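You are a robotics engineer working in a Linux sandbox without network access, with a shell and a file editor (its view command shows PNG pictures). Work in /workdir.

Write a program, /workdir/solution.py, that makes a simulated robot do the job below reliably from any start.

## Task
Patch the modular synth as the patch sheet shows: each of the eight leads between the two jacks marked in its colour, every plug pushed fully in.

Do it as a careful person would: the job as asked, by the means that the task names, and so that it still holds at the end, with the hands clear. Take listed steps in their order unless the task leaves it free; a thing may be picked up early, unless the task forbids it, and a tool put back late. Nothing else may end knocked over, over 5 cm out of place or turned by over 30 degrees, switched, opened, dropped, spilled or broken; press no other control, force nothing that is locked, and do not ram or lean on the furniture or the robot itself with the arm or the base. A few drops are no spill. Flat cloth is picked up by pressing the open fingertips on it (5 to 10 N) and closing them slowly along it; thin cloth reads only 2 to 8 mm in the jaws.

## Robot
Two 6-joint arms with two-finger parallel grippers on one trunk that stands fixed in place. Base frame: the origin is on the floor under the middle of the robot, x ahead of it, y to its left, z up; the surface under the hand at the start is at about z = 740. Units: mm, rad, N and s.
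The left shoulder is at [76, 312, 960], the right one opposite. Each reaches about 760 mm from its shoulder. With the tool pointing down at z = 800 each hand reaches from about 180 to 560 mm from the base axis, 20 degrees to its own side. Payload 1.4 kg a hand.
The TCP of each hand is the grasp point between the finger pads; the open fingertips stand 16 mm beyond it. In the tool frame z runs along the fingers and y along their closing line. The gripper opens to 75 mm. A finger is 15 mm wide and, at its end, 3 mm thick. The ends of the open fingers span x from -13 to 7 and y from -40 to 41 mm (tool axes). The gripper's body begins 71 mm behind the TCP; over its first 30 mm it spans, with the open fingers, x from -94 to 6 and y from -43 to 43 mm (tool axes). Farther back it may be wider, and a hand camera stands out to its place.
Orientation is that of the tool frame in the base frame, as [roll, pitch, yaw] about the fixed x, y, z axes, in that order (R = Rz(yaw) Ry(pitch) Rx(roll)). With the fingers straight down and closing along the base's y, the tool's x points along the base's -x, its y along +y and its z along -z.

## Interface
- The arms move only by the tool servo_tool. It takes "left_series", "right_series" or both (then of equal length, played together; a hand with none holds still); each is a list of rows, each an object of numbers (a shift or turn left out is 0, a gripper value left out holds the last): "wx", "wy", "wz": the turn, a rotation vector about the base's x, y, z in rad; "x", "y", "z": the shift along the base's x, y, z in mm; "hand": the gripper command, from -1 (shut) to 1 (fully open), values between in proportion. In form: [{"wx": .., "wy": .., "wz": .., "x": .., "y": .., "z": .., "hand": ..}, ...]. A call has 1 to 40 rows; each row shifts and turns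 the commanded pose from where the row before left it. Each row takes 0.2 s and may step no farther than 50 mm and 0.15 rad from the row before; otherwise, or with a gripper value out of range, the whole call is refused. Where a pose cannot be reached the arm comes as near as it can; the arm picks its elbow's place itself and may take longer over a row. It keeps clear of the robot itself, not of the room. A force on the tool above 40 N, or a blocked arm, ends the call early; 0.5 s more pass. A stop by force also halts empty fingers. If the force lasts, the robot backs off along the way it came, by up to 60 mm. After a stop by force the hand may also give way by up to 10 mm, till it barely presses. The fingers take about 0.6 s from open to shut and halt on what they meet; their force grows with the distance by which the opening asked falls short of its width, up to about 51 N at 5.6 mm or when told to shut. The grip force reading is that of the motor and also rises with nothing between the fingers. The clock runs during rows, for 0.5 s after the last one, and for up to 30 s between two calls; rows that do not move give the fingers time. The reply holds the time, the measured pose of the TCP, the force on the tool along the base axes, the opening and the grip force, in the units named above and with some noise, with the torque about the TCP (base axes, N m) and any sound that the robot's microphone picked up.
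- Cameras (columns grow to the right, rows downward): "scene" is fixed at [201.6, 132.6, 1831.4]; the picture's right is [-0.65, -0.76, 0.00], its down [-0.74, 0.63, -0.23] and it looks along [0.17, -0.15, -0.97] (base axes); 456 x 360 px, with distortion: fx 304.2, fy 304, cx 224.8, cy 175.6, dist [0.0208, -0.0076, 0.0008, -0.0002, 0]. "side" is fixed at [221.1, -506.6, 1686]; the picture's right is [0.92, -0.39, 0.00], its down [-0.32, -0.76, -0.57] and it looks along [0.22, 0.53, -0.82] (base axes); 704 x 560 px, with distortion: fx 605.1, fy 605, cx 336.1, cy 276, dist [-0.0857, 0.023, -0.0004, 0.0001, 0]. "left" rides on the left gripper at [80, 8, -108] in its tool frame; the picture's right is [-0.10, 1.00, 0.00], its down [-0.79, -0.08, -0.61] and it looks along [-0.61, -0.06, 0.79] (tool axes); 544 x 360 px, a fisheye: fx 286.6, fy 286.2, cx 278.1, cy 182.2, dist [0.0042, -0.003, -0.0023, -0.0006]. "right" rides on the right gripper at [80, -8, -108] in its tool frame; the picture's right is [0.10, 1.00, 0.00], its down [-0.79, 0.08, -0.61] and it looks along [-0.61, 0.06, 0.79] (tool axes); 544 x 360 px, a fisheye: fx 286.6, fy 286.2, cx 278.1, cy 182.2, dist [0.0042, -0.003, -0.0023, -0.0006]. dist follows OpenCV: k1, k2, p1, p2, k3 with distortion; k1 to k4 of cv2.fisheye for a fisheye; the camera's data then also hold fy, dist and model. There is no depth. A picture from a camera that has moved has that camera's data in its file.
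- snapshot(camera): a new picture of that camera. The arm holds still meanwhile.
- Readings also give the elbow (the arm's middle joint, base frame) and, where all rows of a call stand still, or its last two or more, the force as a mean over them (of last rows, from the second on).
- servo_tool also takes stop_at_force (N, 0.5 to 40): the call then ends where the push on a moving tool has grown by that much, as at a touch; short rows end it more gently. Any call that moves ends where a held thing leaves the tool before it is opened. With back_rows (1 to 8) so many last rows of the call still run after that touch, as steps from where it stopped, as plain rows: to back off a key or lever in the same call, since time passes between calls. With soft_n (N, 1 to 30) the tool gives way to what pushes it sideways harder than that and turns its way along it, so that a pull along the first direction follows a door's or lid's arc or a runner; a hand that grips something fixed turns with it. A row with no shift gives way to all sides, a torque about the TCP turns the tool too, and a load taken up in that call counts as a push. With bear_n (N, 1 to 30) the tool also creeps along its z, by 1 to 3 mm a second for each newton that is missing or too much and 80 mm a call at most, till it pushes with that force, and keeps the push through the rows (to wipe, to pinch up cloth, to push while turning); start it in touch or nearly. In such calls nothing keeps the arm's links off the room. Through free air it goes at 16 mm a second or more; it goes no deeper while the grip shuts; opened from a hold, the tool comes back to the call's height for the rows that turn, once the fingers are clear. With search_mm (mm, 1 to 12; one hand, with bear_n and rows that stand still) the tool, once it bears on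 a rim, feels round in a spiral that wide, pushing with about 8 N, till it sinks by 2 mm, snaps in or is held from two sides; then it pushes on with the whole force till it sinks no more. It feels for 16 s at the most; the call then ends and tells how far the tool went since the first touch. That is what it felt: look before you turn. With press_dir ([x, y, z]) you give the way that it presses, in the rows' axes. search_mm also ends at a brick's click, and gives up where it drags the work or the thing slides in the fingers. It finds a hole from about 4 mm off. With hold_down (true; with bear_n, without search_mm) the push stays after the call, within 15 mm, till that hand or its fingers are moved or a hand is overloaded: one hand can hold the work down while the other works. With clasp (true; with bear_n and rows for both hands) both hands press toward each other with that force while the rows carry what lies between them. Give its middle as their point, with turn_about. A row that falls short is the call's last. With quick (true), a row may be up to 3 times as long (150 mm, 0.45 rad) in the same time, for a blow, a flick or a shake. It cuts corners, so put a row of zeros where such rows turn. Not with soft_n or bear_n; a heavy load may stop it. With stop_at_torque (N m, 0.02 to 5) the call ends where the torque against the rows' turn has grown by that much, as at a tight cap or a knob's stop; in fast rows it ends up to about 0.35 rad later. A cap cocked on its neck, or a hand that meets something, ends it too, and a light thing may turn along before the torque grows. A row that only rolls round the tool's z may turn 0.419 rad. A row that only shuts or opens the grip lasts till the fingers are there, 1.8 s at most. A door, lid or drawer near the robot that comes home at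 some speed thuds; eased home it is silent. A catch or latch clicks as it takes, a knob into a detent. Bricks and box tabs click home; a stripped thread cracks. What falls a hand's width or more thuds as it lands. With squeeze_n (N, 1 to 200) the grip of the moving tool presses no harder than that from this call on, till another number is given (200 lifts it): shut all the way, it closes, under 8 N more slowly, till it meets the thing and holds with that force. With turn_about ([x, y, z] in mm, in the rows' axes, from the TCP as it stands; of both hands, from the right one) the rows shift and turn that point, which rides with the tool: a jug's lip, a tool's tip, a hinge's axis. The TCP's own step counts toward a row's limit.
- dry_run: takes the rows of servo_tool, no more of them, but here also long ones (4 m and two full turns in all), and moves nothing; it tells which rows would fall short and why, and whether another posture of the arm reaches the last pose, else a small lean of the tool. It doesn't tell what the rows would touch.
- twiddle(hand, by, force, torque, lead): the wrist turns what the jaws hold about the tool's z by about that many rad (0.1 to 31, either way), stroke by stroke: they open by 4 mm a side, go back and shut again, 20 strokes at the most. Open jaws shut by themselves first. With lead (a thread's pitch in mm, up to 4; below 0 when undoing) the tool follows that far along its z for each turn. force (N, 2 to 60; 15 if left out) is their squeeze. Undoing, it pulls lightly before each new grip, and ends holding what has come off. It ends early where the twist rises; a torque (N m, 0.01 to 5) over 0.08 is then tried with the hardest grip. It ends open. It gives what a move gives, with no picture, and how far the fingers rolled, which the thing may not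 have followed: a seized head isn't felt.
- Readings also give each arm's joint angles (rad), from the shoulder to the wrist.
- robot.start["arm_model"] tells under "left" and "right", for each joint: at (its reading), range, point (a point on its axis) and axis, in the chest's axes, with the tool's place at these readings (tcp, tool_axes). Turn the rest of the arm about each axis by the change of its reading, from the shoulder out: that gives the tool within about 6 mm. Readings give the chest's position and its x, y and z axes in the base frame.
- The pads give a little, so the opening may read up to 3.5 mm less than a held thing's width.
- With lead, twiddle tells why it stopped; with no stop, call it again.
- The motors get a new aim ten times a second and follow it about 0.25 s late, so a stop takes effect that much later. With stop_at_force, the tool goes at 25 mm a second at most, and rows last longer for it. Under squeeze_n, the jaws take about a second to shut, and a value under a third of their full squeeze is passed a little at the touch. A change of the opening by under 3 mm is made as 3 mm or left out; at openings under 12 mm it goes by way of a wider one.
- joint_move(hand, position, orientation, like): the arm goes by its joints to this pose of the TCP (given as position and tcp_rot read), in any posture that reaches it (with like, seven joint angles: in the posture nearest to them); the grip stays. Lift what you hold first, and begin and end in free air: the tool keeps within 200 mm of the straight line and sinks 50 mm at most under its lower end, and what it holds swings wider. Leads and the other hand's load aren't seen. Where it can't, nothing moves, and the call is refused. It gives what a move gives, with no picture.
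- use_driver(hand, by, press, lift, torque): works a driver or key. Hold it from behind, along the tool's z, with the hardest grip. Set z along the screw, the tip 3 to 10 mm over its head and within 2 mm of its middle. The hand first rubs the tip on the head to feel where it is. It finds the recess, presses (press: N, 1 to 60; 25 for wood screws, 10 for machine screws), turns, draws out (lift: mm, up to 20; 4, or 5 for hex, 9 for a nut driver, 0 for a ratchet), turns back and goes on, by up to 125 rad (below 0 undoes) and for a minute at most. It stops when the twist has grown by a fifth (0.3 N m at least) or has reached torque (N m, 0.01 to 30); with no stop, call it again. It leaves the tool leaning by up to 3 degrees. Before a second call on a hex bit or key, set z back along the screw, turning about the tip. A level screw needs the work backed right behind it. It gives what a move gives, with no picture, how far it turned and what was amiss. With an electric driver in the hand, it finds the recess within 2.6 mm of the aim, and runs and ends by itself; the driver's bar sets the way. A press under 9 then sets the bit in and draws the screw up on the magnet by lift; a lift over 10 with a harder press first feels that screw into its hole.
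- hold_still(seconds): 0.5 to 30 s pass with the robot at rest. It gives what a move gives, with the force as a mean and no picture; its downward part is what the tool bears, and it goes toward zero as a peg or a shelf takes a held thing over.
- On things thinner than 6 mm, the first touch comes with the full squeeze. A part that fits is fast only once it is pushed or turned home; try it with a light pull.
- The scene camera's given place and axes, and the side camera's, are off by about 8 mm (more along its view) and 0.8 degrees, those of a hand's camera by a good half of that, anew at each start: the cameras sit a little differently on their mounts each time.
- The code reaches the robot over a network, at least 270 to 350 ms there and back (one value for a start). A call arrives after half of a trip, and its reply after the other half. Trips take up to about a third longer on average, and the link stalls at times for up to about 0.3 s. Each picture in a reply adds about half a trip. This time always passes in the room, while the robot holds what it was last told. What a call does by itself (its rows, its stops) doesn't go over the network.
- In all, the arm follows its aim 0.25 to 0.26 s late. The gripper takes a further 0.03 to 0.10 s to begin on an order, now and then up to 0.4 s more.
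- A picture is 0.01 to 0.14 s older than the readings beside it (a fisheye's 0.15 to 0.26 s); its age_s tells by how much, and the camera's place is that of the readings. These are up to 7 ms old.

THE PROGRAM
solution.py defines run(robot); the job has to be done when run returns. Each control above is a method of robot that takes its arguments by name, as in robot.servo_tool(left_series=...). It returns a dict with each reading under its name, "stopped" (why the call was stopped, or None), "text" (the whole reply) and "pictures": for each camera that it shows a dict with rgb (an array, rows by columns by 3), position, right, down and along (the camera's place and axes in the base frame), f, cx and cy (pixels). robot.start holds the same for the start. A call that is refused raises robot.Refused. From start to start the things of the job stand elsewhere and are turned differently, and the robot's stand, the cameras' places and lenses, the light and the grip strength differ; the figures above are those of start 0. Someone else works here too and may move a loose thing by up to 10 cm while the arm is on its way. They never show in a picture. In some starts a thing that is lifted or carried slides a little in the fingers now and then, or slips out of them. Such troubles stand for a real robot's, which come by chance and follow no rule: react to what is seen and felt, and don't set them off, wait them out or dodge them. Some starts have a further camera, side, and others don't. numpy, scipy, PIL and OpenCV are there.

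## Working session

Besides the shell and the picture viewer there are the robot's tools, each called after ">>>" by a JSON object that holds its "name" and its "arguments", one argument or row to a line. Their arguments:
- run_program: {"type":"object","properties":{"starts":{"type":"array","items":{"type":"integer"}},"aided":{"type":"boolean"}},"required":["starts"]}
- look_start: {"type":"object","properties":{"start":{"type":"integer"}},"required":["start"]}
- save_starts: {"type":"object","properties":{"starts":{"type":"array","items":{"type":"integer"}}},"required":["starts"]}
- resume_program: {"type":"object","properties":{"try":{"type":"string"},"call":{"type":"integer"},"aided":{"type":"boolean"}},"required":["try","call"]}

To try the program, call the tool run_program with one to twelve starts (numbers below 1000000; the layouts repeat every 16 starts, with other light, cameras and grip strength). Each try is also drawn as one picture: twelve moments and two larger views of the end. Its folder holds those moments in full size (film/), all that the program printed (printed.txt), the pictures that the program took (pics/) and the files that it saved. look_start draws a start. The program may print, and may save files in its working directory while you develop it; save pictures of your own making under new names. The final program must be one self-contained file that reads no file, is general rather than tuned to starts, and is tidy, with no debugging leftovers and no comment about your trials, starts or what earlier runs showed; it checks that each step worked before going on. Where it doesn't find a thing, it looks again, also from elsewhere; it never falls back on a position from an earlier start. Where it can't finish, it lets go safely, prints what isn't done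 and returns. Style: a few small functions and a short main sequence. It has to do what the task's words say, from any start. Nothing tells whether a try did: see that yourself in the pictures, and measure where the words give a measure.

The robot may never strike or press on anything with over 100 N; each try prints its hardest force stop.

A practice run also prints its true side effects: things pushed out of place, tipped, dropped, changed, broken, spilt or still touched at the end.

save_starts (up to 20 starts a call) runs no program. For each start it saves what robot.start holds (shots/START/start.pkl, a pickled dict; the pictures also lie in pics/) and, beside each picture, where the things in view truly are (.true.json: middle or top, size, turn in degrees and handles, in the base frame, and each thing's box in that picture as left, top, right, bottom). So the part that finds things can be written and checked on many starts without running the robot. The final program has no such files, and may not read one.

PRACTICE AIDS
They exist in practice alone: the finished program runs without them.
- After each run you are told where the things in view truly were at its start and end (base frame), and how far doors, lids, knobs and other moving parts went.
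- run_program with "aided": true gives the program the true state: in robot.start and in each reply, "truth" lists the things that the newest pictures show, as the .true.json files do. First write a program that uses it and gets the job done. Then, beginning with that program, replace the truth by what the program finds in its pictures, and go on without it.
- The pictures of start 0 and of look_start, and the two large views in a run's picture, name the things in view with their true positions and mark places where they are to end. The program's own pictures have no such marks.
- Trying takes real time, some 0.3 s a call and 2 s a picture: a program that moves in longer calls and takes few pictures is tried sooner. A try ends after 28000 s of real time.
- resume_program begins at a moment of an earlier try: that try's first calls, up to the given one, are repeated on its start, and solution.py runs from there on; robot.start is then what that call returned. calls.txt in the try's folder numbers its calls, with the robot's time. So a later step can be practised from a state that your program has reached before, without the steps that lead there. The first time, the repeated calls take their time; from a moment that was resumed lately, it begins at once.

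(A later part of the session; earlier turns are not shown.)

```bash
cd /workdir; cat src/y_main.py src/g_take.py
```

```text
# ---------------------------------------------------------------- the job

STEPS, ROUNDS = 14, 3


def best_grasp(bench, plugs, arms, plan):
    """The best choice of arm and plug, given a cost for each arm; None if there is none."""
    choices = [(grasp.cost + cost - 8 * plug.score + RNG.random(), arm, plug) for arm, cost in arms.items()
               for plug in plugs for grasp in [plan(bench, arm, plug)] if grasp]
    return min(choices, key=lambda choice: choice[0])[1:] if choices else None


def move_lead(bench, colour, plugs, setbacks):
    """Lays a plug that no arm can take for plugging where one can."""
    choice = best_grasp(bench, plugs, dict.fromkeys(bench.arms.values(), 0), loose_grasp)
    if len(bench.open_jacks(colour)) == 2 and (not choice or setbacks % 3 == 2):
        return fetch_by_cord(bench, colour, plugs[0])
    gap, height = norm(bench.off_wall(plugs[0].middle)), plugs[0].middle[2] - TABLE
    if 0 < gap < 18 and height < 25 and (not choice or (gap < 15 and height < 10 and setbacks % 2 == 0)):
        return pull_from_wall(bench, colour, plugs[0])
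    if not choice:
        raise Setback('no plug can be reached')
    say('relocate', colour, choice[0].hand)
    take(bench, choice[0], colour, choice[1], loose_grasp)
    lay_down(bench, choice[0], colour)


def plug_one_end(bench, colour, setbacks):
    plugs = find_lead(bench, colour, setbacks % 2 == 0)
    jacks = reachable_jacks(bench, colour)
    choice = best_grasp(bench, plugs, {arm: min(costs.values()) for arm, costs in jacks.items()}, plugging_grasp)
    if not choice:
        return move_lead(bench, colour, plugs, setbacks)
    arm, plug = choice
    arm.colour = colour  # DEV
    jack = min(jacks[arm], key=jacks[arm].get)
    say('take', colour, arm.hand, jack, (bench.local(plug.middle) - jack_place((bench.filled_jacks(colour) or [jack])[0]) * [0, 1, 0] + [65, 0, 0])[:2].round())
    take(bench, arm, colour, plug, plugging_grasp)
    if len(bench.open_jacks(colour)) == 2:
        swing_over(bench, arm, colour, bench.before_synth(jack_place(jack)[1], 75))
    depth = set_in_jack(bench, arm, jack)
    bench.plugged.add(jack)
    seat(bench, arm, jack, depth)
    say('DONE', colour, jack, arm.snapped)


def put_away(bench, arm, colour):
    """Lays down a held plug; whatever else may hang in the fingers is brought low over the table."""
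    if arm.holds_plug():
        arm.shift(30 * UP, step=6)
    if not (arm.holds_plug() and tried(lay_down, bench, arm, colour)) and arm.pose()[0][2] > 840:
        spot = bench.before_synth(np.clip(bench.local(arm.pose()[0])[1], -170, 170), 85)
        arm.follow([raised(arm, arm.joints(), 880), hanging_over(arm, spot, 900), hanging_over(arm, spot, 800)])


def free_hand(bench, arm, colour):
    """Empties a hand after a setback, and draws it back."""
    at_jack = any(norm(arm.pose()[0] - bench.jack(jack)) < 50 for jack in bench.plugged - bench.seated)
    if arm.width is not None and not at_jack:
        tried(put_away, bench, arm, colour)
    if arm.width is not None or arm.pose()[0][2] < 850:
        tried(let_go, arm)


def next_step(bench, colour, setbacks):
    calibrate_arms(bench)
    for jack in bench.patch[colour]:
        if jack in bench.plugged - bench.seated:
            return seat(bench, return_to(bench, jack), jack, 7)
    plug_one_end(bench, colour, setbacks)


def patch_lead(bench, colour):
    setbacks = 0
    for _ in range(STEPS):
        if colour not in unpatched(bench):
            return
        if not tried(next_step, bench, colour, setbacks):
            setbacks += 1
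            for arm in bench.arms.values():
                free_hand(bench, arm, colour)
            if setbacks % 2 == 0:
                tried(check_synth, bench)


def check_plugs(bench):
    """Looks at the panel from four places, and notes the plugs that no longer sit on their nuts."""
    views = [look_at(bench, bench.place([-25, y, 0]), 50, np.array([-120, aside, 125]))
             for y, aside in ((90, 70), (70, -50), (-70, 50), (-90, -70))]
    bench.seated = {jack for jack in bench.seated if any(foot_shown(bench, view, jack, 2) > 0.3 for view in views)}
    for arm in bench.arms.values():
        arm.popped = False


def unpatched(bench):
    return [colour for colour in COLOURS if not bench.seated.issuperset(bench.patch.get(colour, [None]))]


def patch_all(bench):
    """Works from left to right, so that no lead has to pass under another."""
    for _ in range(ROUNDS):
        for colour in sorted(COLOURS, key=lambda colour: bench.patch[colour][1][1]):
            patch_lead(bench, colour)
        if any(arm.popped for arm in bench.arms.values()):
            tried(check_plugs, bench)


def run(robot):
    bench = Bench(robot)
    if all(any(tried(step, bench) for _ in range(2)) for step in (find_synth, read_patch, survey_leads)):
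        patch_all(bench)
    for arm in bench.arms.values():
        tried(park, arm)
    print('Not patched: ' + ', '.join(unpatched(bench)) if unpatched(bench) else 'All leads are patched.')


# ---------------------------------------------------------------- taking a plug

GRIP_POINT = np.array([-2, 0, 11.7])
TIP_REACH = 26.5
NARROW, WIDE = 16.0, 44.0
Grasp = namedtuple('Grasp', 'cost p R way opening')


def tilted(plug, slope):
    """The plug with its rear end lifted or lowered to a slope."""
    ahead = unit(plug.axis * [1, 1, 0])
    axis = np.cos(slope) * ahead - np.sin(slope) * UP
    return Plug(plug.middle + 19 * (plug.axis - axis), axis, plug.score)


def best_hold(bench, arm, plug, holds, most_slant=180):
    """The best pose for the fingers around a plug, or None.

    Each hold has its own cost, the slant of the fingers to the plug, their twist, distance from the tip and opening."""
    index, roll = grid(np.arange(len(holds)), np.radians(np.arange(-180, 180, 5)))
    cost, slant, twist, reach, opening = np.array(holds, float)[index].T
    slant, axis = np.radians(slant)[:, None], about(2, np.radians(twist)) @ plug.axis
    level = unit(np.cross(axis, UP) + [1e-6, 0, 0])
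    way = np.cos(roll)[:, None] * np.cross(axis, level) + np.sin(roll)[:, None] * level
    x, z = np.sin(slant) * axis - np.cos(slant) * way, np.cos(slant) * axis + np.sin(slant) * way
    R, way = np.stack([x, np.cross(z, x), z], -1), np.sign(slant) * way
    sunk = max(0, TABLE + 4.5 - plug.middle[2])
    corner = np.clip((slant % np.pi - 1.5) / 0.7, 0, 1) * [6, 0, 0.8]
    p = plug.middle + sunk * UP + (MIDDLE - reach)[:, None] * axis - (R @ (GRIP_POINT + corner)[..., None])[..., 0]
    before = p - 40 * way + 10 * UP
    margin = np.minimum(inverse(arm.hand, p, R)[1], inverse(arm.hand, before, R)[1])
    margin[np.arctan2(x @ plug.axis, z @ plug.axis) > np.radians(most_slant)] = 0
    gap, dig = np.full(len(p), -np.inf), np.zeros(len(p))
    for width in np.unique(opening):
        i = np.flatnonzero((opening == width) & (margin > 0.05) & (way[:, 2] < 0.2))
        dig[i] = TABLE - carried(p[i], R[i], finger_points(width))[..., 2].min(1)
        i = i[dig[i] < 3]
        gap[i] = np.minimum(bench.clearance(arm, p[i], R[i], width, 5)[2],
                            bench.clearance(arm, before[i], R[i], WIDE)[2])
    cost += np.maximum(dig, 0) + np.maximum(14 - gap, 0) / 4 + 4 * np.maximum(0.25 - margin, 0) + 0.7 * (1 + way[:, 2])
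    i = np.argmin(cost + 1e3 * (gap < 4))
    return Grasp(cost[i], p[i] - sunk * UP, R[i], way[i], opening[i]) if gap[i] >= 4 else None


def loose_grasp(bench, arm, plug):
    """The best way to take a plug just for moving it, or None."""
    return best_hold(bench, arm, plug, [
        (abs(slant - 85) / 30 + flip / 90 + abs(twist) / 8 + (MIDDLE - reach) / 3,
         slant - flip, twist, reach, 22 + twist ** 2 / 130)
        for slant in (58, 72, 90, 108, 122, 133) for flip in (0, 180)
        for twist in (0, -22, 22, -40, 40, -54, 54, -66, 66) for reach in (MIDDLE, 20)])


def plugging_grasp(bench, arm, plug, twists=(0, -20, 20, -36, 36)):
    """The best way to take a plug so that it can be plugged in, or None.

    A plug that its cord lifts only a little is pressed flat by the hand's heel, so it is taken as a lying one."""
    rise, grasp = -plug.axis[2], None
    if rise < 0.45:
        grasp = best_hold(bench, arm, tilted(plug, 0), [
            (abs(slant - 52) / 5 + abs(twist) / 9, slant, twist,
             TIP_REACH - np.clip(30 * rise + abs(twist) / 12, 0, 3.5), NARROW + abs(twist) / 2)
            for slant in (46, 49, 52, 55, 57.5, 60) for twist in twists], 61)
    if rise > 0.25 and not grasp:
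        grasp = best_hold(bench, arm, plug, [
            (abs(slant - 45) / 7 + (TIP_REACH - reach) / 3 + abs(twist) / 9 + (opening == NARROW),
             slant, twist, reach, opening + abs(twist) / 4)
            for slant in (41, 45, 49, 53, 56.5) for reach in (TIP_REACH, 23.5)
            for twist in twists for opening in (28, NARROW)[:1 if twist else 2]], 57)
    return grasp


def look_closer(bench, arm, colour, plug, shift):
    view = bench.look(arm, 0)
    found = refine_plug([(view, colour_map(bench, view, colour))], plug.middle, plug.axis, shift, 0.03 * shift)
    say('closer', found.middle - plug.middle, np.degrees(np.arccos(min(1, found.axis @ plug.axis))), found.score)
    if found.score < 0.32:
        raise Setback('the plug is no longer there')
    return laid_flat(found, view)._replace(middle=found.middle) if plug.axis[2] == 0 else found


def descend(arm, goal, R, way, beyond):
    """Goes along the way in short steps, to so far beyond the goal or until the hand is held up."""
    most, stalls = min(11 - arm.read('force') @ way, 15), 0
    for _ in range(10):
        left = (goal - arm.pose()[0]) @ way
        arm.move(goal + (3.5 - left) * way, R)
        now = (goal - arm.pose()[0]) @ way
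        stalls = stalls + 1 if left - now < 1.5 else 0
        say('down', now, (arm.pose()[0] - goal) @ R[:, 1], arm.read('force'), arm.read('moment') @ R[:, 1])
        if now < 1.5 - beyond or stalls > np.clip(now // 2.5, 0, 2) or -arm.read('force') @ way > most:
            return


def approach(bench, arm, colour, plug, plan):
    """Brings the open fingers close to a plug; gives the plug as last seen and the grasp for it."""
    grasp = plan(bench, arm, plug)
    travel(bench, arm, arm.solve(grasp.p - 55 * grasp.way + 10 * UP, grasp.R), opening=SLIT, still=1)
    bench.look(arm)
    arm.move(grasp.p - 38 * grasp.way + 5 * UP, grasp.R, opening=max(WIDE, grasp.opening), step=10, still=2)
    near = look_closer(bench, arm, colour, plug, 5.0)
    again = plan(bench, arm, near)
    if again and norm(rotvec(again.R @ grasp.R.T)) < 0.5:
        plug, grasp = near, again
    elif near.axis @ plug.axis < 0.98:
        raise Setback('the plug lies otherwise than it seemed')
    arm.move(grasp.p + near.middle - plug.middle - 18 * grasp.way, grasp.R,
             step=10, opening=max(32, grasp.opening), still=1)
    near = look_closer(bench, arm, colour, near, 1.5)
    return near, grasp._replace(p=grasp.p + near.middle - plug.middle)


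def take(bench, arm, colour, plug, plan):
    """Grips a plug and notes how it sits in the fingers."""
    plug, grasp = approach(bench, arm, colour, plug, plan)
    lying = carried(grasp.p, grasp.R, finger_points(0))[:, 2].min() < TABLE + 5
    arm.move(grasp.p - (9 if lying else 6) * grasp.way, grasp.R, opening=grasp.opening, step=5, still=1)
    descend(arm, grasp.p, grasp.R, grasp.way, 12 if lying else 3.5)
    if lying and arm.read('moment') @ grasp.R[:, 1] < -0.7:
        steeper = grasp.R @ about(1, -0.08)
        say('steeper')
        descend(arm, grasp.p + (grasp.R - steeper) @ GRIP_POINT, steeper, grasp.way, 12)
    p, R = arm.pose()
    short = (grasp.p - p) @ grasp.way
    arm.doubt = 0.07 + abs(plug.axis[2]) / 2 if lying else 0.11
    plug = tilted(plug, 0) if lying else plug
    arm.axis = about(1, 0 if lying else 0.07) @ unit((plug.axis @ R) * [1, 0, 1])
    arm.tip = ((plug.middle - lying * (short - 3) * grasp.way - p) @ R) * [1, 0, 1] + MIDDLE * arm.axis
    arm.grip(0)
    say('opening', arm.read('opening'), 'tip', arm.tip, 'slant', np.degrees(arm.slant()), 'cost', grasp.cost, 'way', grasp.way, 'short', short, grasp.opening, 'twist', np.degrees(np.arcsin(plug.axis @ R[:, 1])))
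    if not arm.holds_plug():
        raise Setback('the plug was missed')
    arm.shift(25 * UP - 15 * grasp.way, step=12)
    if short > 4.5 and not lying and plan is plugging_grasp:
        raise Setback('the grip is too shallow')


def let_go(arm):
    arm.grip(30)
    arm.shift(-30 * arm.pose()[1][:, 2], step=12)
    arm.follow([raised(arm, arm.joints(), 860)], step=20)


def pull_from_wall(bench, colour, plug):
    """Slides a finger down between the synth's wall and a plug that lies against it, and draws the plug out."""
    step = bench.off_wall(plug.middle)
    out, wall = unit(step), np.r_[(plug.middle - step)[:2], TABLE + 4.5]
    holds = [(0, slant, 0, MIDDLE, 13) for slant in (90, -90)]
    choices = [(grasp.cost + RNG.random(), arm, grasp) for arm in bench.arms.values()
               for grasp in [best_hold(bench, arm, Plug(wall + 16 * out, np.cross(out, UP), 1), holds)] if grasp]
    if not choices:
        raise Setback('the plug at the wall cannot be reached')
    _, arm, grasp = min(choices, key=lambda choice: choice[0])
    gap = ((carried(grasp.p, grasp.R, finger_points(13)[:20]) - wall) @ out).min()
    goal = grasp.p - min(gap + 1, 16 - norm(step)) * out
    say('wall', norm(step), arm.hand, grasp.cost, grasp.R[:, 2], gap, (goal - grasp.p) @ out)
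    travel(bench, arm, arm.solve(goal + 25 * out + 50 * UP, grasp.R), opening=13, still=1)
    for aside, height in ((7, 25), (1, 14), (0, 11)):
        bench.look(arm)
        say('wall at', (arm.pose()[0] - goal) @ out, (arm.pose()[0] - goal)[2], arm.read('force'))
        if aside == 0 and (arm.pose()[0] - goal) @ out > 5.5:
            raise Setback('the finger does not get behind the plug')
        arm.move(goal + aside * out + height * UP, grasp.R, step=5, still=1)
    descend(arm, goal, grasp.R, -UP, 12)
    arm.grip(0)
    arm.shift(50 * out + 4 * UP, step=6)
    say('wall opening', arm.width, arm.read('opening'))
    bench.seen[colour] = wall + 50 * out
    let_go(arm)


# ---------------------------------------------------------------- carrying a lead

HANGING = 1130.0


def carry(arm, goals, step=25.0):
    arm.follow(goals, step=step)
    if arm.read('opening') < arm.width - 1.5:
        raise Setback('the lead did not stay in the fingers')


def hanging_over(arm, point, height):
    """Joint angles from which the loose end of a held lead hangs above a point, or as near as can be."""
    lean, back = grid(np.radians([45, 35, 25, 55, 15]), np.arange(0, 200, 10))
    azimuth = arm.radial(point)
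    p = np.r_[point[:2], height] - np.outer(np.sign(arm.axis[0]) * 50 + back, heading(azimuth))
    q, margin = inverse(arm.hand, p, leaning(azimuth, lean))
    return q[np.argmin(back + 30 * np.abs(lean - lean[0]) + 1e4 * (margin < 0.05))]


def swing_over(bench, arm, colour, landing):
    """Lifts a whole lead clear of the others, and lowers its free end onto a point."""
    start = bench.seen[colour]
    corner = np.array([landing[0], start[1], TABLE])
    carry(arm, [raised(arm, arm.joints(), 900), hanging_over(arm, start, HANGING)])
    bench.seen[colour] = landing
    carry(arm, [hanging_over(arm, *stop) for stop in ((corner, HANGING), (landing, HANGING), (landing, 900))])


def open_spots(bench, colour, taker):
    """Places and headings for a plug of a loose lead, with room for the cord behind it, each with its cost."""
    others = [place for other, place in bench.seen.items() if other != colour and not bench.filled_jacks(other)]
    for inset, y, side in zip(*grid([65, 100, 135], np.arange(*bench.span, 45), [1, -1])):
        point = np.array([np.interp(y, *bench.edge) + inset, y, TABLE])
        azimuth = side * np.pi / 2 + np.clip(taker.radial(point), -0.35, 0.35)
        lead = point - np.outer([0, 70, 140, 200], heading(azimuth))
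        spare = min(bench.inset(lead).min() - 60, bench.room(lead).min() - 30,
                    lead[-1, 1] + 90 - bench.span[0], bench.span[1] + 90 - lead[-1, 1])
        if spare > 0:
            yield max(40 - spare, 0) / 20 + sum(2 for place in others if norm(place - lead).min() < 70), point, azimuth


def tethered_spots(bench, colour):
    """Places and headings for a plug whose lead is in a jack: along the synth's front, each with its cost."""
    jack = bench.filled_jacks(colour)[0]
    for aside, distance, swing in zip(*grid([-130, -100, -65, 65, 100, 130], [55, 75, 95], [1.3, 1.6, 1.9])):
        point = bench.before_synth(jack_place(jack)[1] + aside, distance)
        if bench.inset(point) > 30:
            cost = norm(point - bench.seen[colour]) / 50 + abs(abs(aside) - 115) / 20 + 3 * abs(swing - 1.45)
            taut = max(norm((point - bench.jack(jack))[:2]) - 160, 0) / 6
            yield cost + taut, point, rotvec(bench.synth[1])[2] + swing * np.sign(aside)


def handy_places(bench, colour):
    """Ways for a lead's loose plug to lie so that an arm can take it and plug it in, each with its cost."""
    for taker, costs in reachable_jacks(bench, colour).items():
        spots = tethered_spots(bench, colour) if bench.filled_jacks(colour) else open_spots(bench, colour, taker)
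        for cost, point, azimuth in spots:
            plugs = [Plug(point + 4.5 * UP, heading(azimuth + error), 1) for error in (0, -0.3, 0.3)]
            grasps = [plugging_grasp(bench, taker, plug, [0]) for plug in plugs]
            if any(grasps):
                yield cost + sum(grasp.cost if grasp else 8 for grasp in grasps) / 2 + min(costs.values()), plugs[0]


def lay_down(bench, arm, colour):
    """Sets the held plug on the table where it is easy to take."""
    hold = [(0, np.degrees(arm.slant()), 0, (arm.tip - GRIP_POINT) @ arm.axis, 30)]
    choices = [(cost + 0.4 * grasp.cost + 4 * slope + RNG.random(), plug, grasp)
               for cost, plug in handy_places(bench, colour) for slope in (0, 0.2, 0.45)
               for grasp in [best_hold(bench, arm, tilted(plug, slope), hold)] if grasp]
    if not choices:
        raise Setback('there is no place to lay the plug')
    _, plug, grasp = min(choices, key=lambda choice: choice[0])
    say('lay', plug.middle, np.degrees(np.arctan2(plug.axis[1], plug.axis[0])), np.degrees(np.arcsin(-(grasp.R @ arm.axis)[2])), _)
    if not bench.filled_jacks(colour):
        swing_over(bench, arm, colour, plug.middle - 190 * plug.axis)
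    bench.seen[colour] = plug.middle
    set_down(arm, grasp, 8)


def set_down(arm, grasp, beyond):
    above = arm.solve(grasp.p - 40 * grasp.way + 10 * UP, grasp.R)
    carry(arm, [raised(arm, arm.joints(), 865), raised(arm, above, 860), above], 20)
    arm.move(grasp.p + 14 * UP, grasp.R, step=8, still=1)
    descend(arm, grasp.p, grasp.R, -UP, beyond)
    let_go(arm)


def cord_parts(bench, colour, plug):
    """Short straight parts of a loose lead's cord, away from its plugs; each is given like a plug."""
    view = look_at(bench, plug.middle - 130 * plug.axis, 70, np.array([-110, 0, 260]))
    X = view.at_height(np.argwhere(colour_map(bench, view, colour) > 0.15)[:, ::-1], TABLE + 2)
    X = X[free_space(bench, colour)(X) & (np.abs(norm(X - plug.middle) - 150) < 60)]
    for point in RNG.permutation(X)[:120]:
        near = X[norm(X - point) < 10]
        spread, axes = np.linalg.svd(near - near.mean(0), full_matrices=False)[1:]
        if len(near) > 15 and spread[0] > 2.5 * spread[1]:
            yield Plug(near.mean(0) + 2.5 * UP, axes[0], 1)


def take_cord(bench, colour, plug):
    """Grips a loose lead near the middle of its cord; gives the arm."""
    holds = [(abs(slant - 108) / 30 + abs(twist) / 10, slant - flip, twist, MIDDLE, 28)
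             for slant in (90, 108, 122, 133) for flip in (0, 180) for twist in (0, -20, 20)]
    arm = bench.arms['left' if plug.middle[1] - 150 * plug.axis[1] > 0 else 'right']
    choices = [(grasp.cost - norm(part.middle - plug.middle) / 25, grasp)
               for part in cord_parts(bench, colour, plug) for grasp in [best_hold(bench, arm, part, holds)] if grasp]
    if not choices:
        raise Setback('no part of the lead can be reached')
    grasp = min(choices, key=lambda choice: choice[0])[1]
    say('cord', len(choices), grasp.cost, grasp.p, grasp.R[:, 2], grasp.R[:, 1])
    travel(bench, arm, arm.solve(grasp.p + 45 * UP, grasp.R), opening=grasp.opening, still=1)
    bench.look(arm)
    arm.move(grasp.p + 9 * UP, grasp.R, step=10, still=1)
    descend(arm, grasp.p, grasp.R, -UP, 12)
    arm.grip(0)
    arm.follow([raised(arm, arm.joints(), TABLE + 80)], step=15, still=1)
    view, arm.axis = bench.look(arm, 0), UP
    beside = carried(*arm.pose(), np.stack(grid([0], np.arange(-12, 12), np.arange(5, 30)), 1))
    say('cord opening', arm.read('opening'), (sample(colour_map(bench, view, colour), view.project(beside)) > 0.05).sum())
    if sample(colour_map(bench, view, colour), view.project(beside)).max() < 0.05:
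        raise Setback('the cord was missed')
    return arm


def fetch_by_cord(bench, colour, plug):
    """Lifts a lead whose plugs are out of reach by its cord, and lays it down where they are easy to take."""
    arm = take_cord(bench, colour, plug)
    holds = [(0, slant, 0, MIDDLE, 30) for slant in (108, -72)]
    choices = [(cost + 0.4 * grasp.cost + RNG.random(), plug, grasp) for cost, plug in handy_places(bench, colour)
               for bend in [Plug(plug.middle - 170 * plug.axis, np.cross(plug.axis, UP), 1)]
               for grasp in [best_hold(bench, arm, bend, holds)] if grasp]
    if not choices:
        raise Setback('there is no place to lay the lead')
    _, plug, grasp = min(choices, key=lambda choice: choice[0])
    say('lay', plug.middle, np.degrees(np.arctan2(plug.axis[1], plug.axis[0])), _)
    swing_over(bench, arm, colour, plug.middle)
    set_down(arm, grasp, 0)
```

```bash
cd /workdir; cat src/h_plug_in.py src/f_survey.py
```

```text
# ---------------------------------------------------------------- plugging in

FLEX = 2.4  # what the wrist gives under one more nudge, unknown to the readings
PECKS = (((0.5, 0), (2, 0), (-1, 0)), ((0.5, 0), (0.5, 1.2), (0.5, -1.2), (2.2, 0), (-1.2, 0)))


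def plan_insertion(bench, arm, jack, tip, slant):
    """The cost and the tool axes of the best way to hold a plug over a jack, or None.

    The plug is tilted where the camera would otherwise be too low to see the panel well."""
    hole = bench.jack(jack)
    square = np.arctan2(bench.synth[1][1, 0], bench.synth[1][0, 0])
    azimuth, tilt = grid(square + np.radians(np.arange(-65, 66, 5)), np.radians(np.arange(-4, 13, 2)))
    R = leaning(azimuth, slant - tilt)
    _, margin, gap = bench.clearance(arm, hole - 11 * UP - R @ tip, R, 9)
    margin = np.minimum(margin, inverse(arm.hand, hole + 30 * UP - R @ tip, R)[1])
    outward = np.abs(jack_place(jack)[1] + 100 * np.sin(azimuth - square))
    eye = R[:, 2] @ (arm.mount[0] - tip)
    cost = (np.abs(azimuth - square) + 1.5 * np.abs(azimuth - arm.radial(hole)) + 130 * tilt ** 2
            + (np.maximum(32 - eye, 0) / 6) ** 2 + np.maximum(2.5 - gap, 0) / 2
            + 6 * np.maximum(0.25 - margin, 0) + np.maximum(outward - 125, 0) / 20)
    cost[(margin < 0.04) | (gap < -4) | (outward > 190) | (eye < 17)] = np.inf
    return (cost.min(), R[cost.argmin()]) if np.isfinite(cost.min()) else None


def tip_at(slant, reach):
    return GRIP_POINT + reach * np.array([np.sin(slant), 0, np.cos(slant)])


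def reachable_jacks(bench, colour):
    """For each arm that reaches an open jack of a lead, the cost of each such jack; the back row comes first."""
    reachable = {}
    for arm in bench.arms.values():
        for jack in bench.open_jacks(colour):
            plan = plan_insertion(bench, arm, jack, tip_at(0.92, TIP_REACH), 0.92)
            if plan:
                reachable.setdefault(arm, {})[jack] = plan[0] - 2 * (jack[0] == (colour != 'black'))
    return reachable


def holding_axes(bench, arm, jack):
    plan = plan_insertion(bench, arm, jack, arm.tip, arm.slant())
    if not plan:
        raise Setback('the plug cannot be brought to the jack as it is held')
    R = plan[1]
    say('plan', jack, arm.hand, 'az', np.degrees(np.arctan2(R[1, 2], R[0, 2])), 'lean', np.degrees(np.arccos(-R[2, 2])), 'cost', plan[0], 'eye', R[2] @ (arm.mount[0] - arm.tip))
    return R


def watch_lowering(bench, arm, hole, R, swing, rise):
    """Lowers the held plug toward a jack; gives the views of its own camera and those from the side."""
    other = bench.arms[OTHER[arm.hand]]
    way = [arm.solve(hole + height * UP + aside * R[:, 1] - R @ arm.tip, R)
           for height, aside in ((42, 6), (29, -6), (16, 0))]
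    balls, radii = arm.outline(np.array([arm.joints(), way[0], way[-1]]))
    offset = 220 * (np.sin(rise) * UP - np.cos(rise) * heading(np.arctan2(R[1, 2], R[0, 2]) + swing * SIDE[arm.hand]))
    beside = balls.reshape(-1, 3), np.tile(radii, 3)
    goal = viewpoint(bench, other, around(hole + 26 * UP, 12, 12, 20), offset, beside)
    other.follow([raised(other, other.joints(), 900), raised(other, goal, 900), goal], opening=SLIT, still=2)
    own, side = [], [bench.look(other)]
    for goal in way:
        carry(arm, [goal] * 2, 15)
        own.append(bench.look(arm))
        side.append(bench.look(other, 3 if side[-1].met else 7))
    park(other)
    return own, side


def measure_grip(bench, arm, jack, R, round_):
    """Finds with both cameras how the plug sits in the fingers; tells whether they showed it clearly."""
    hole = bench.jack(jack)
    carry(arm, [arm.solve(hole + 52 * UP - 45 * unit(R[:, 2] * [1, 1, 0]) - R @ arm.tip, R)], 20)
    own, side = watch_lowering(bench, arm, hole, R, *((1.3, 0.42), (1.05, 0.6), (1.5, 0.65))[round_])
    say('held', [v.met for v in own], [v.met for v in side], norm(side[-1].t - hole))
    rec('grip', tip0=arm.tip, axis0=arm.axis, hole=hole, colour=arm.colour, hand=arm.hand)
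    if not own[-1].met or not side[-1].met:
        return False
    poses = [arm.tool_of(view) for view in own]
    fits = [(contrast, *held_plug(side, poses, tip, arm.axis, unit(tip - arm.mount[0]), arm.doubt))
            for tip, contrast in held_tips(own, arm.mount, arm.tip, arm.axis)]
    contrast, tip, axis, clarity = max(fits, key=lambda fit: fit[0] + fit[3], default=(0, None, None, 0))
    if clarity: say('side', (tip - arm.tip) @ arm.axis, contrast, len(fits), (tip - arm.tip) @ np.cross(arm.axis, [0, 1, 0]), np.degrees(np.arctan2(axis[0], axis[2]) - arm.slant()), clarity, truth(arm.colour))  # DEV
    if clarity < (0.25, 0.2, 0.12)[round_]:
        return False
    arm.tip, arm.axis = tip, axis
    return True


def hover(bench, arm, aim, R):
    """Brings the held tip to just above a point."""
    for height in (5, 2.5, 2, 2):
        arm.move(aim + height * UP - R @ arm.tip, R, step=6, still=1)
        if not bench.look(arm, 4).met and not bench.look(arm).met:
            raise Setback('the panel is not to be seen')
        miss = arm.tip_place() - aim
        say('hover', miss)
        if height < 5 and norm(miss[:2]) < 0.9 and 0.5 < miss[2] < 3.5:
            return


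def press(bench, arm, hole, most, deepest):
    """Pushes the held plug down, harder each time, till it snaps in or that force or depth is reached.

    A snap can come just short of home, so one more push follows it. Gives the tip's depth, and how far it has sunk
    since the first push."""
    most = min(most, 4300 / abs(jacobian(arm.hand, arm.joints(), hole)[2, 3]))
    depth, first, sunk, flex, felt, spin = hole[2] - arm.tip_place()[2], None, 0, 0, np.zeros(3), 0.08
    while not arm.snapped and depth < deepest and max(felt[2], -0.65 * arm.force[2]) < (most if depth > 2.6 else 9):
        spin = -spin
        if not tried(arm.nudge, -sunk * UP, 0.3 * felt * [1, 1, 0] - 4.5 * UP, spin * (depth > 2.6)) or arm.snapped:
            break
        flex = 0 if bench.look(arm, 4).met else flex + FLEX
        sunk = hole[2] - arm.tip_place()[2] - flex - depth
        depth, sunk = depth + sunk, max(sunk, 0) * (flex == 0)
        first, felt = first or depth, arm.read('force') * (1 if depth > 2.6 else UP)
        say('push', flex == 0, arm.tip_place() - hole + flex * UP, 'cmd', arm.force, 'felt', arm.read('force'), [t for t in truth(arm.colour) if norm(t[0] - hole) < 30])
    if arm.snapped and arm.command is not None:
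        tried(arm.nudge, -UP, -5 * UP, -spin)
        say('after', arm.tip_place() - hole, arm.read('force'))
    tried(arm.relax)
    return depth, depth - (first or depth)


def find_hole(bench, arm, hole, R, pecks):
    """Sets the tip on the jack and pushes; where it doesn't sink in, tries a little to one side. Gives the depth."""
    for ahead, aside in pecks:
        aim = hole + ahead * unit(R[:, 2] * [1, 1, 0]) + aside * R[:, 1]
        hover(bench, arm, aim, R)
        arm.nudge((aim - arm.tip_place()) * [0.7, 0.7, 1])
        depth, sunk = press(bench, arm, hole, 14, 6.5)
        if (depth > 3.1 and sunk > 1) or arm.snapped:
            return depth
        arm.shift((depth + 5) * UP, step=4)
        if depth > 3.1:
            break
    return 0


def set_in_jack(bench, arm, jack):
    """Puts the pin of the held plug so far into a jack that the plug stands there by itself; gives the depth."""
    arm.snapped, pecks = False, list(PECKS)
    carry(arm, [raised(arm, arm.joints(), 850)], 20)
    for round_ in range(3):
        if pecks and measure_grip(bench, arm, jack, holding_axes(bench, arm, jack), round_):
            depth = find_hole(bench, arm, bench.jack(jack), holding_axes(bench, arm, jack), pecks.pop(0))
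            if depth or arm.snapped:
                return depth
        arm.shift(25 * UP, step=10)
    raise Setback('the hole was not found')


def upright_hold(bench, arm, jack):
    """The most upright hold on a plug in a jack, where the wrist is strongest: cost, tool axes and slant."""
    for slant in np.radians([20, 26, 32, 38, 44, 50]):
        plan = plan_insertion(bench, arm, jack, tip_at(slant, TIP_REACH + 1.5) + [3, 0, -2], slant)
        if plan:
            return plan[0] + 10 * slant, plan[1], slant
    return np.inf, None, None


def regrip(bench, arm, goal, R):
    p, now = arm.pose()
    way = turn(np.outer([0.25, 0.5, 0.75, 1], rotvec(R @ now.T))) @ now
    arm.follow([arm.solve(*pose) for pose in zip(np.linspace(p, goal + 3 * UP, 5)[1:], way)], step=8, still=1)
    for _ in range(4):
        bench.look(arm)
        say('regrip', arm.pose()[0] - goal)
        if norm(arm.pose()[0] - goal) < 2:
            break
        arm.move(goal, R, step=4, still=1)
    arm.grip(0)


def foot_shown(bench, view, jack, height):
    """How plainly a view shows the body of a jack's plug at that height over the nut, from 0 to 1."""
    colour = next(colour for colour, pair in bench.patch.items() if jack in pair)
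    foot = bench.jack(jack) + height * UP + 4.5 * unit((view.t - bench.jack(jack)) * [1, 1, 0])
    say('foot', jack, view.met, sample(colour_strength(view, colour), view.project(foot)))
    return sample(colour_strength(view, colour), view.project(foot)) if view.met else 0


def comes_out(bench, arm):
    """Lifts the held plug a little, and tells whether it followed."""
    height = arm.tip_place()[2]
    arm.shift(20 * UP, step=4)
    return bench.look(arm).met and arm.tip_place()[2] > height + 12


def sits_home(bench, arm, jack):
    return foot_shown(bench, bench.look(arm), jack, 1.2) > 0.5


def press_home(bench, arm, jack, depth):
    """With the open fingers beside a plug that is partly in: takes it anew and presses till it is home.

    That is when it sits on the nut and has snapped or, as a snap may go unheard, hardly sinks any more. A plug that has
    snapped but isn't seen on the nut is pressed once more."""
    hole = bench.jack(jack)
    _, R, slant = upright_hold(bench, arm, jack)
    if R is None:
        raise Setback('the plug cannot be pressed from here')
    say('upright', np.degrees(slant))
    arm.axis, arm.tip = about(1, slant) @ UP, tip_at(slant, TIP_REACH + 1.5) + [3, 0, -2]
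    for most in (26, 30, 32):
        snapped_before, arm.snapped = arm.snapped, False
        arm.grip(20)
        regrip(bench, arm, hole - min(depth, 9) * UP - R @ arm.tip, R)
        if arm.read('opening') < 6.5:
            if snapped_before:
                return
            bench.plugged.discard(jack)
            raise Setback('the plug does not stand in its jack')
        depth, sunk = press(bench, arm, hole, most, 18)
        if snapped_before or ((arm.snapped or (most > 26 and sunk < 2)) and sits_home(bench, arm, jack)):
            return
    if not arm.snapped:
        if comes_out(bench, arm):
            bench.plugged.discard(jack)
        raise Setback('the plug did not snap in')


def seat(bench, arm, jack, depth):
    """Presses a plug home that stands in its jack, and draws the hand back."""
    if not (arm.snapped and sits_home(bench, arm, jack)):
        arm.grip(20)
        press_home(bench, arm, jack, depth)
    bench.seated.add(jack)
    arm.grip(NARROW)
    arm.shift(-45 * arm.pose()[1][:, 2], step=12)


def return_to(bench, jack):
    """Brings open fingers back to a plug that stands in its jack; gives the arm."""
    arm = min(bench.arms.values(), key=lambda arm: upright_hold(bench, arm, jack)[0])
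    _, R, slant = upright_hold(bench, arm, jack)
    if R is None:
        raise Setback('the jack is out of reach')
    arm.snapped, goal = False, bench.jack(jack) - R @ tip_at(slant, TIP_REACH)
    travel(bench, arm, arm.solve(goal - 60 * R[:, 2], R), opening=20, still=1)
    bench.look(arm)
    arm.move(goal - 25 * R[:, 2], R, step=8, still=1)
    bench.look(arm)
    return arm

# ---------------------------------------------------------------- getting to know the bench

def calibrate_camera(bench, arm):
    """Fits the camera's mount from pictures of the open fingers over the table."""
    pictures = [arm.robot.start['pictures'][arm.hand]]
    for y in (330, 250, 170):
        travel(bench, arm, arm.solve(np.array([380, SIDE[arm.hand] * y, 930]), leaning(0, 0.14)), opening=75)
        pictures.append(arm.robot.snapshot(camera=arm.hand)['pictures'][arm.hand])
        mount = fit_mount(arm.hand, pictures)
        if mount:
            arm.mount = mount
            return


def sight_synth(bench, arm):
    """A view with the whole panel in it, and the panel's frame as that view has it."""
    s = SIDE[arm.hand]
    for x, y, lean in ((470, 100, 0.38), (450, 0, 0.45), (450, 200, 0.38), (420, 100, 0.2)):
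        travel(bench, arm, arm.solve(np.array([x, s * y, 930]), leaning(-0.35 * s, lean)), opening=SLIT)
        view = arm.picture()
        frame = locate_panel(view, np.arange(410, 700, 7.0), PANEL)
        if frame and view.met > 170:
            return view, frame
    raise Setback('the synth was not found')


def panel_white(view, frame):
    X, tone = panel_regions()
    uv = view.project(frame[0] + X[(tone > 0) & (np.abs(X[:, 1] + MODULE / 2) > MODULE / 2)] @ frame[1].T)
    return np.median(chroma(sample(view.rgb, uv[sample(view.clear, uv) > 0.99])), 0)


def levelled(frame):
    return np.r_[frame[0][:2], PANEL], about(2, rotvec(frame[1])[2])


def calibrate_arms(bench):
    """Corrects the synth's place and the joints' readings, so that they agree best with all views of the panel."""
    def misses(x):
        D, parts = about(2, x[2]), [x[3:] / 0.035]
        for arm, offset in zip(bench.arms.values(), x[3:].reshape(2, 6)):
            q, seen_p, seen_R = map(np.array, zip(*arm.sights))
            p, R, _ = forward(arm.hand, q + offset)
            parts += [(seen_p @ D.T + [*x[:2], 0] - p) / 1.5, rotvec(D @ seen_R @ R.transpose(0, 2, 1)) / 0.008]
        return np.concatenate(parts, axis=None)

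    x = least_squares(misses, np.zeros(15), loss='soft_l1', x_scale='jac').x
    D, shift = about(2, x[2]), np.r_[x[:2], 0]
    say('calibrate', D @ bench.synth[0] + shift - bench.synth[0], np.degrees(x[2]), np.degrees(x[3:]).round(1), [len(a.sights) for a in bench.arms.values()])
    bench.synth = D @ bench.synth[0] + shift, D @ bench.synth[1]
    for arm, offset in zip(bench.arms.values(), x[3:].reshape(2, 6)):
        arm.sights = [(q, D @ p + shift, D @ R) for q, p, R in arm.sights]
        arm.offset = arm.usual_offset = offset


def find_synth(bench):
    for arm in bench.arms.values():
        calibrate_camera(bench, arm)
        outer = arm.picture()
        inner, frame = sight_synth(bench, arm)
        arm.white, bench.synth = panel_white(inner, frame), bench.synth or levelled(frame)
        for view in (outer, inner):
            if register(view, frame, 8, 0.02):
                view.t, view.R = bench.place((view.t - frame[0]) @ frame[1]), bench.synth[1] @ frame[1].T @ view.R
                arm.trust(view)
        if not arm.sights:
            raise Setback('the synth was not seen clearly')
    calibrate_arms(bench)


def check_synth(bench):
    """Notices if the synth has been moved."""
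    arm = bench.arms['left' if bench.synth[0][1] > 0 else 'right']
    travel(bench, arm, viewpoint(bench, arm, around(bench.synth[0], 60, 160), np.array([-170, 0, 200])), opening=SLIT)
    view = arm.picture()
    frame = locate_panel(view, np.arange(410, 700, 7.0), PANEL)
    say('check synth', view.met, frame and frame[0] - bench.synth[0])
    if frame and (norm(frame[0] - bench.synth[0]) > 9 or norm(rotvec(frame[1] @ bench.synth[1].T)) > 0.04):
        bench.synth = levelled(frame)


def read_patch(bench):
    """Reads the sheet from one place after another until two readings agree."""
    readings = []
    for aside, distance in ((60, 300), (0, 270), (120, 330), (-40, 300), (60, 380), (150, 270)) * 2:
        for arm in list(bench.arms.values())[::-1 if bench.synth[0][1] < 0 else 1]:
            middle = bench.sheet[0] if bench.sheet else bench.synth[0] + [250, 0, 115]
            offset = np.array([-distance, aside * SIDE[arm.hand], 85])
            travel(bench, arm, viewpoint(bench, arm, around(middle - 15 * UP, 0, 190, 45), offset), opening=SLIT)
            view = arm.picture()
            frame = locate_panel(view, np.arange(660, 960, 10.0), 907, SHEET_SLOPE, SHEET_SCALE)
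            patch = frame and read_sheet(view, frame)
            say('sheet', view.met, bool(patch))
            if patch:
                bench.sheet = frame
                if patch in readings:
                    bench.patch = patch
                    return
                readings.append(patch)
                break
    raise Setback('the patch sheet could not be read')


# ---------------------------------------------------------------- finding a lead

def free_space(bench, colour):
    """A test for the places where a loose part of that lead can be."""
    def allowed(X):
        tied = [norm(X - bench.jack(jack)) < 270 for jack in bench.filled_jacks(colour)] or [bench.inset(X) > 5]
        return np.all([X[:, 0] > 270, X[:, 0] < 800, np.abs(X[:, 1]) < 650, bench.room(X) > 0, *tied], axis=0)
    return allowed


def look_at(bench, point, span, offset):
    arm = bench.arms['left' if point[1] + offset[1] > 0 else 'right']
    travel(bench, arm, viewpoint(bench, arm, around(point, span, span), offset), opening=SLIT, still=1)
    return bench.look(arm)


def front_edge(bench, view, y):
    """The x of the table's front edge near this y: where its colour ends, or else the view of it."""
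    xs = np.arange(430, 220, -5.0)
    X = np.stack(grid(xs, y + np.arange(-90, 91, 10), [TABLE]), 1).reshape(len(xs), -1, 3)
    uv = view.project(X)
    seen = (sample(view.clear, uv) > 0.99) & (bench.room(X) > 15)
    tones = np.log(sample(view.rgb, uv) + 20)
    rows = np.flatnonzero(seen.sum(1) > 4)
    tones = median_filter(np.reshape([np.median(tones[row, seen[row]], 0) for row in rows], (-1, 3)), (7, 1))
    ends = rows[:-2][norm(tones[2:] - tones[:-2]) > 0.25]
    return xs[np.r_[ends, rows[-1:], 0][0]] - 5


def survey_leads(bench):
    """Notes roughly where each loose lead lies, and how far the table reaches."""
    spots = [np.array([x, bench.synth[0][1] + s * aside, TABLE])
             for s in (1, -1) for x, aside in ((400, 110), (400, 300), (540, 290), (660, 290))]
    views = [look_at(bench, spot, 100, np.array([-130, 0, 290])) for spot in spots]
    if bench.edge is None:
        bench.edge = np.array([(spots[i][1], front_edge(bench, views[i], spots[i][1])) for i in (5, 4, 0, 1)]).T
    for colour in [colour for colour in COLOURS if not bench.filled_jacks(colour)]:
        plugs = max((find_plugs([(view, colour_map(bench, view, colour))], free_space(bench, colour))
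                     for view in views), key=lambda plugs: sum(plug.score - 0.45 for plug in plugs))
        if plugs:
            bench.seen[colour] = np.mean([plug.middle for plug in plugs], axis=0)
        say('survey', colour, plugs and bench.seen[colour].round(), sum(plug.score - 0.45 for plug in plugs), bench.edge[1])
    ys = [place[1] for place in (*bench.seen.values(), bench.place([0, 170, 0]), bench.place([0, -170, 0]))]
    bench.span = bench.span or (min(ys), max(ys))


def lying_plugs(bench, colour, place):
    view = look_at(bench, place, 70, np.array([-90, 0, 245]))
    return find_plugs([(view, colour_map(bench, view, colour))], free_space(bench, colour))


def measured_plugs(bench, colour, place):
    """The plugs near a place, however they are tilted, from the best pair of views that both show the panel."""
    sights, found = [], []
    for offset in ((-120, 110, 190), (-120, -110, 190), (-10, 140, 200), (-10, -140, 200)):
        view = look_at(bench, place + 15 * UP, 60, np.array(offset) + RNG.normal(0, 12, 3))
        if view.met:
            sight = view, colour_map(bench, view, colour)
            found += [find_plugs([sight, other], free_space(bench, colour))
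                      for other in sights if norm(other[0].t - view.t) > 90]
            sights.append(sight)
        found = sorted(filter(None, found), key=lambda plugs: -plugs[0].score)
        say('met', view.met, [round(float(plugs[0].score), 2) for plugs in found])
        if found and found[0][0].score > 0.68:
            break
    return found[0] if found else []


def searches(bench, colour, flat):
    """The ways and places in which to look for a lead's loose plugs, one after the other."""
    if bench.filled_jacks(colour):
        yield measured_plugs, bench.seen[colour]
        for aside, distance in ((0, 10), (110, 40), (-110, 40), (0, -75), (0, -170)):
            yield measured_plugs, bench.before_synth(jack_place(bench.filled_jacks(colour)[0])[1] + aside, distance)
        return
    if colour in bench.seen:
        for method in (lying_plugs, measured_plugs)[::1 if flat else -1]:
            yield method, bench.seen[colour]
    survey_leads(bench)
    if colour in bench.seen:
        yield lying_plugs, bench.seen[colour]


def sightings(bench, colour, flat):
    """Goes through the searches twice, the second time for a colour that is faint, as in glare or in shadow."""
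    for bench.faint in (None, colour):
        for method, place in searches(bench, colour, flat):
            plugs = method(bench, colour, place)[:len(bench.open_jacks(colour))]
            say('found', colour, [(q.middle.round(), round(np.degrees(np.arctan2(q.axis[1], q.axis[0]))), round(np.degrees(np.arcsin(-q.axis[2]))), round(q.score, 2).item()) for q in plugs], truth(colour), bench.faint)
            if plugs:
                yield plugs, bench.faint


def find_lead(bench, colour, flat):
    """The loose plugs of a lead: the first that are seen clearly, or else the likeliest."""
    found = []
    for plugs, faint in sightings(bench, colour, flat):
        found.append((plugs, faint))
        if plugs[0].score > 0.58:
            break
    if not found:
        raise Setback('the lead was not found')
    plugs, bench.faint = max(found, key=lambda sighting: sighting[0][0].score)
    bench.seen[colour] = plugs[0].middle
    return [plug for plug in plugs if plug.score > plugs[0].score - 0.2]
```

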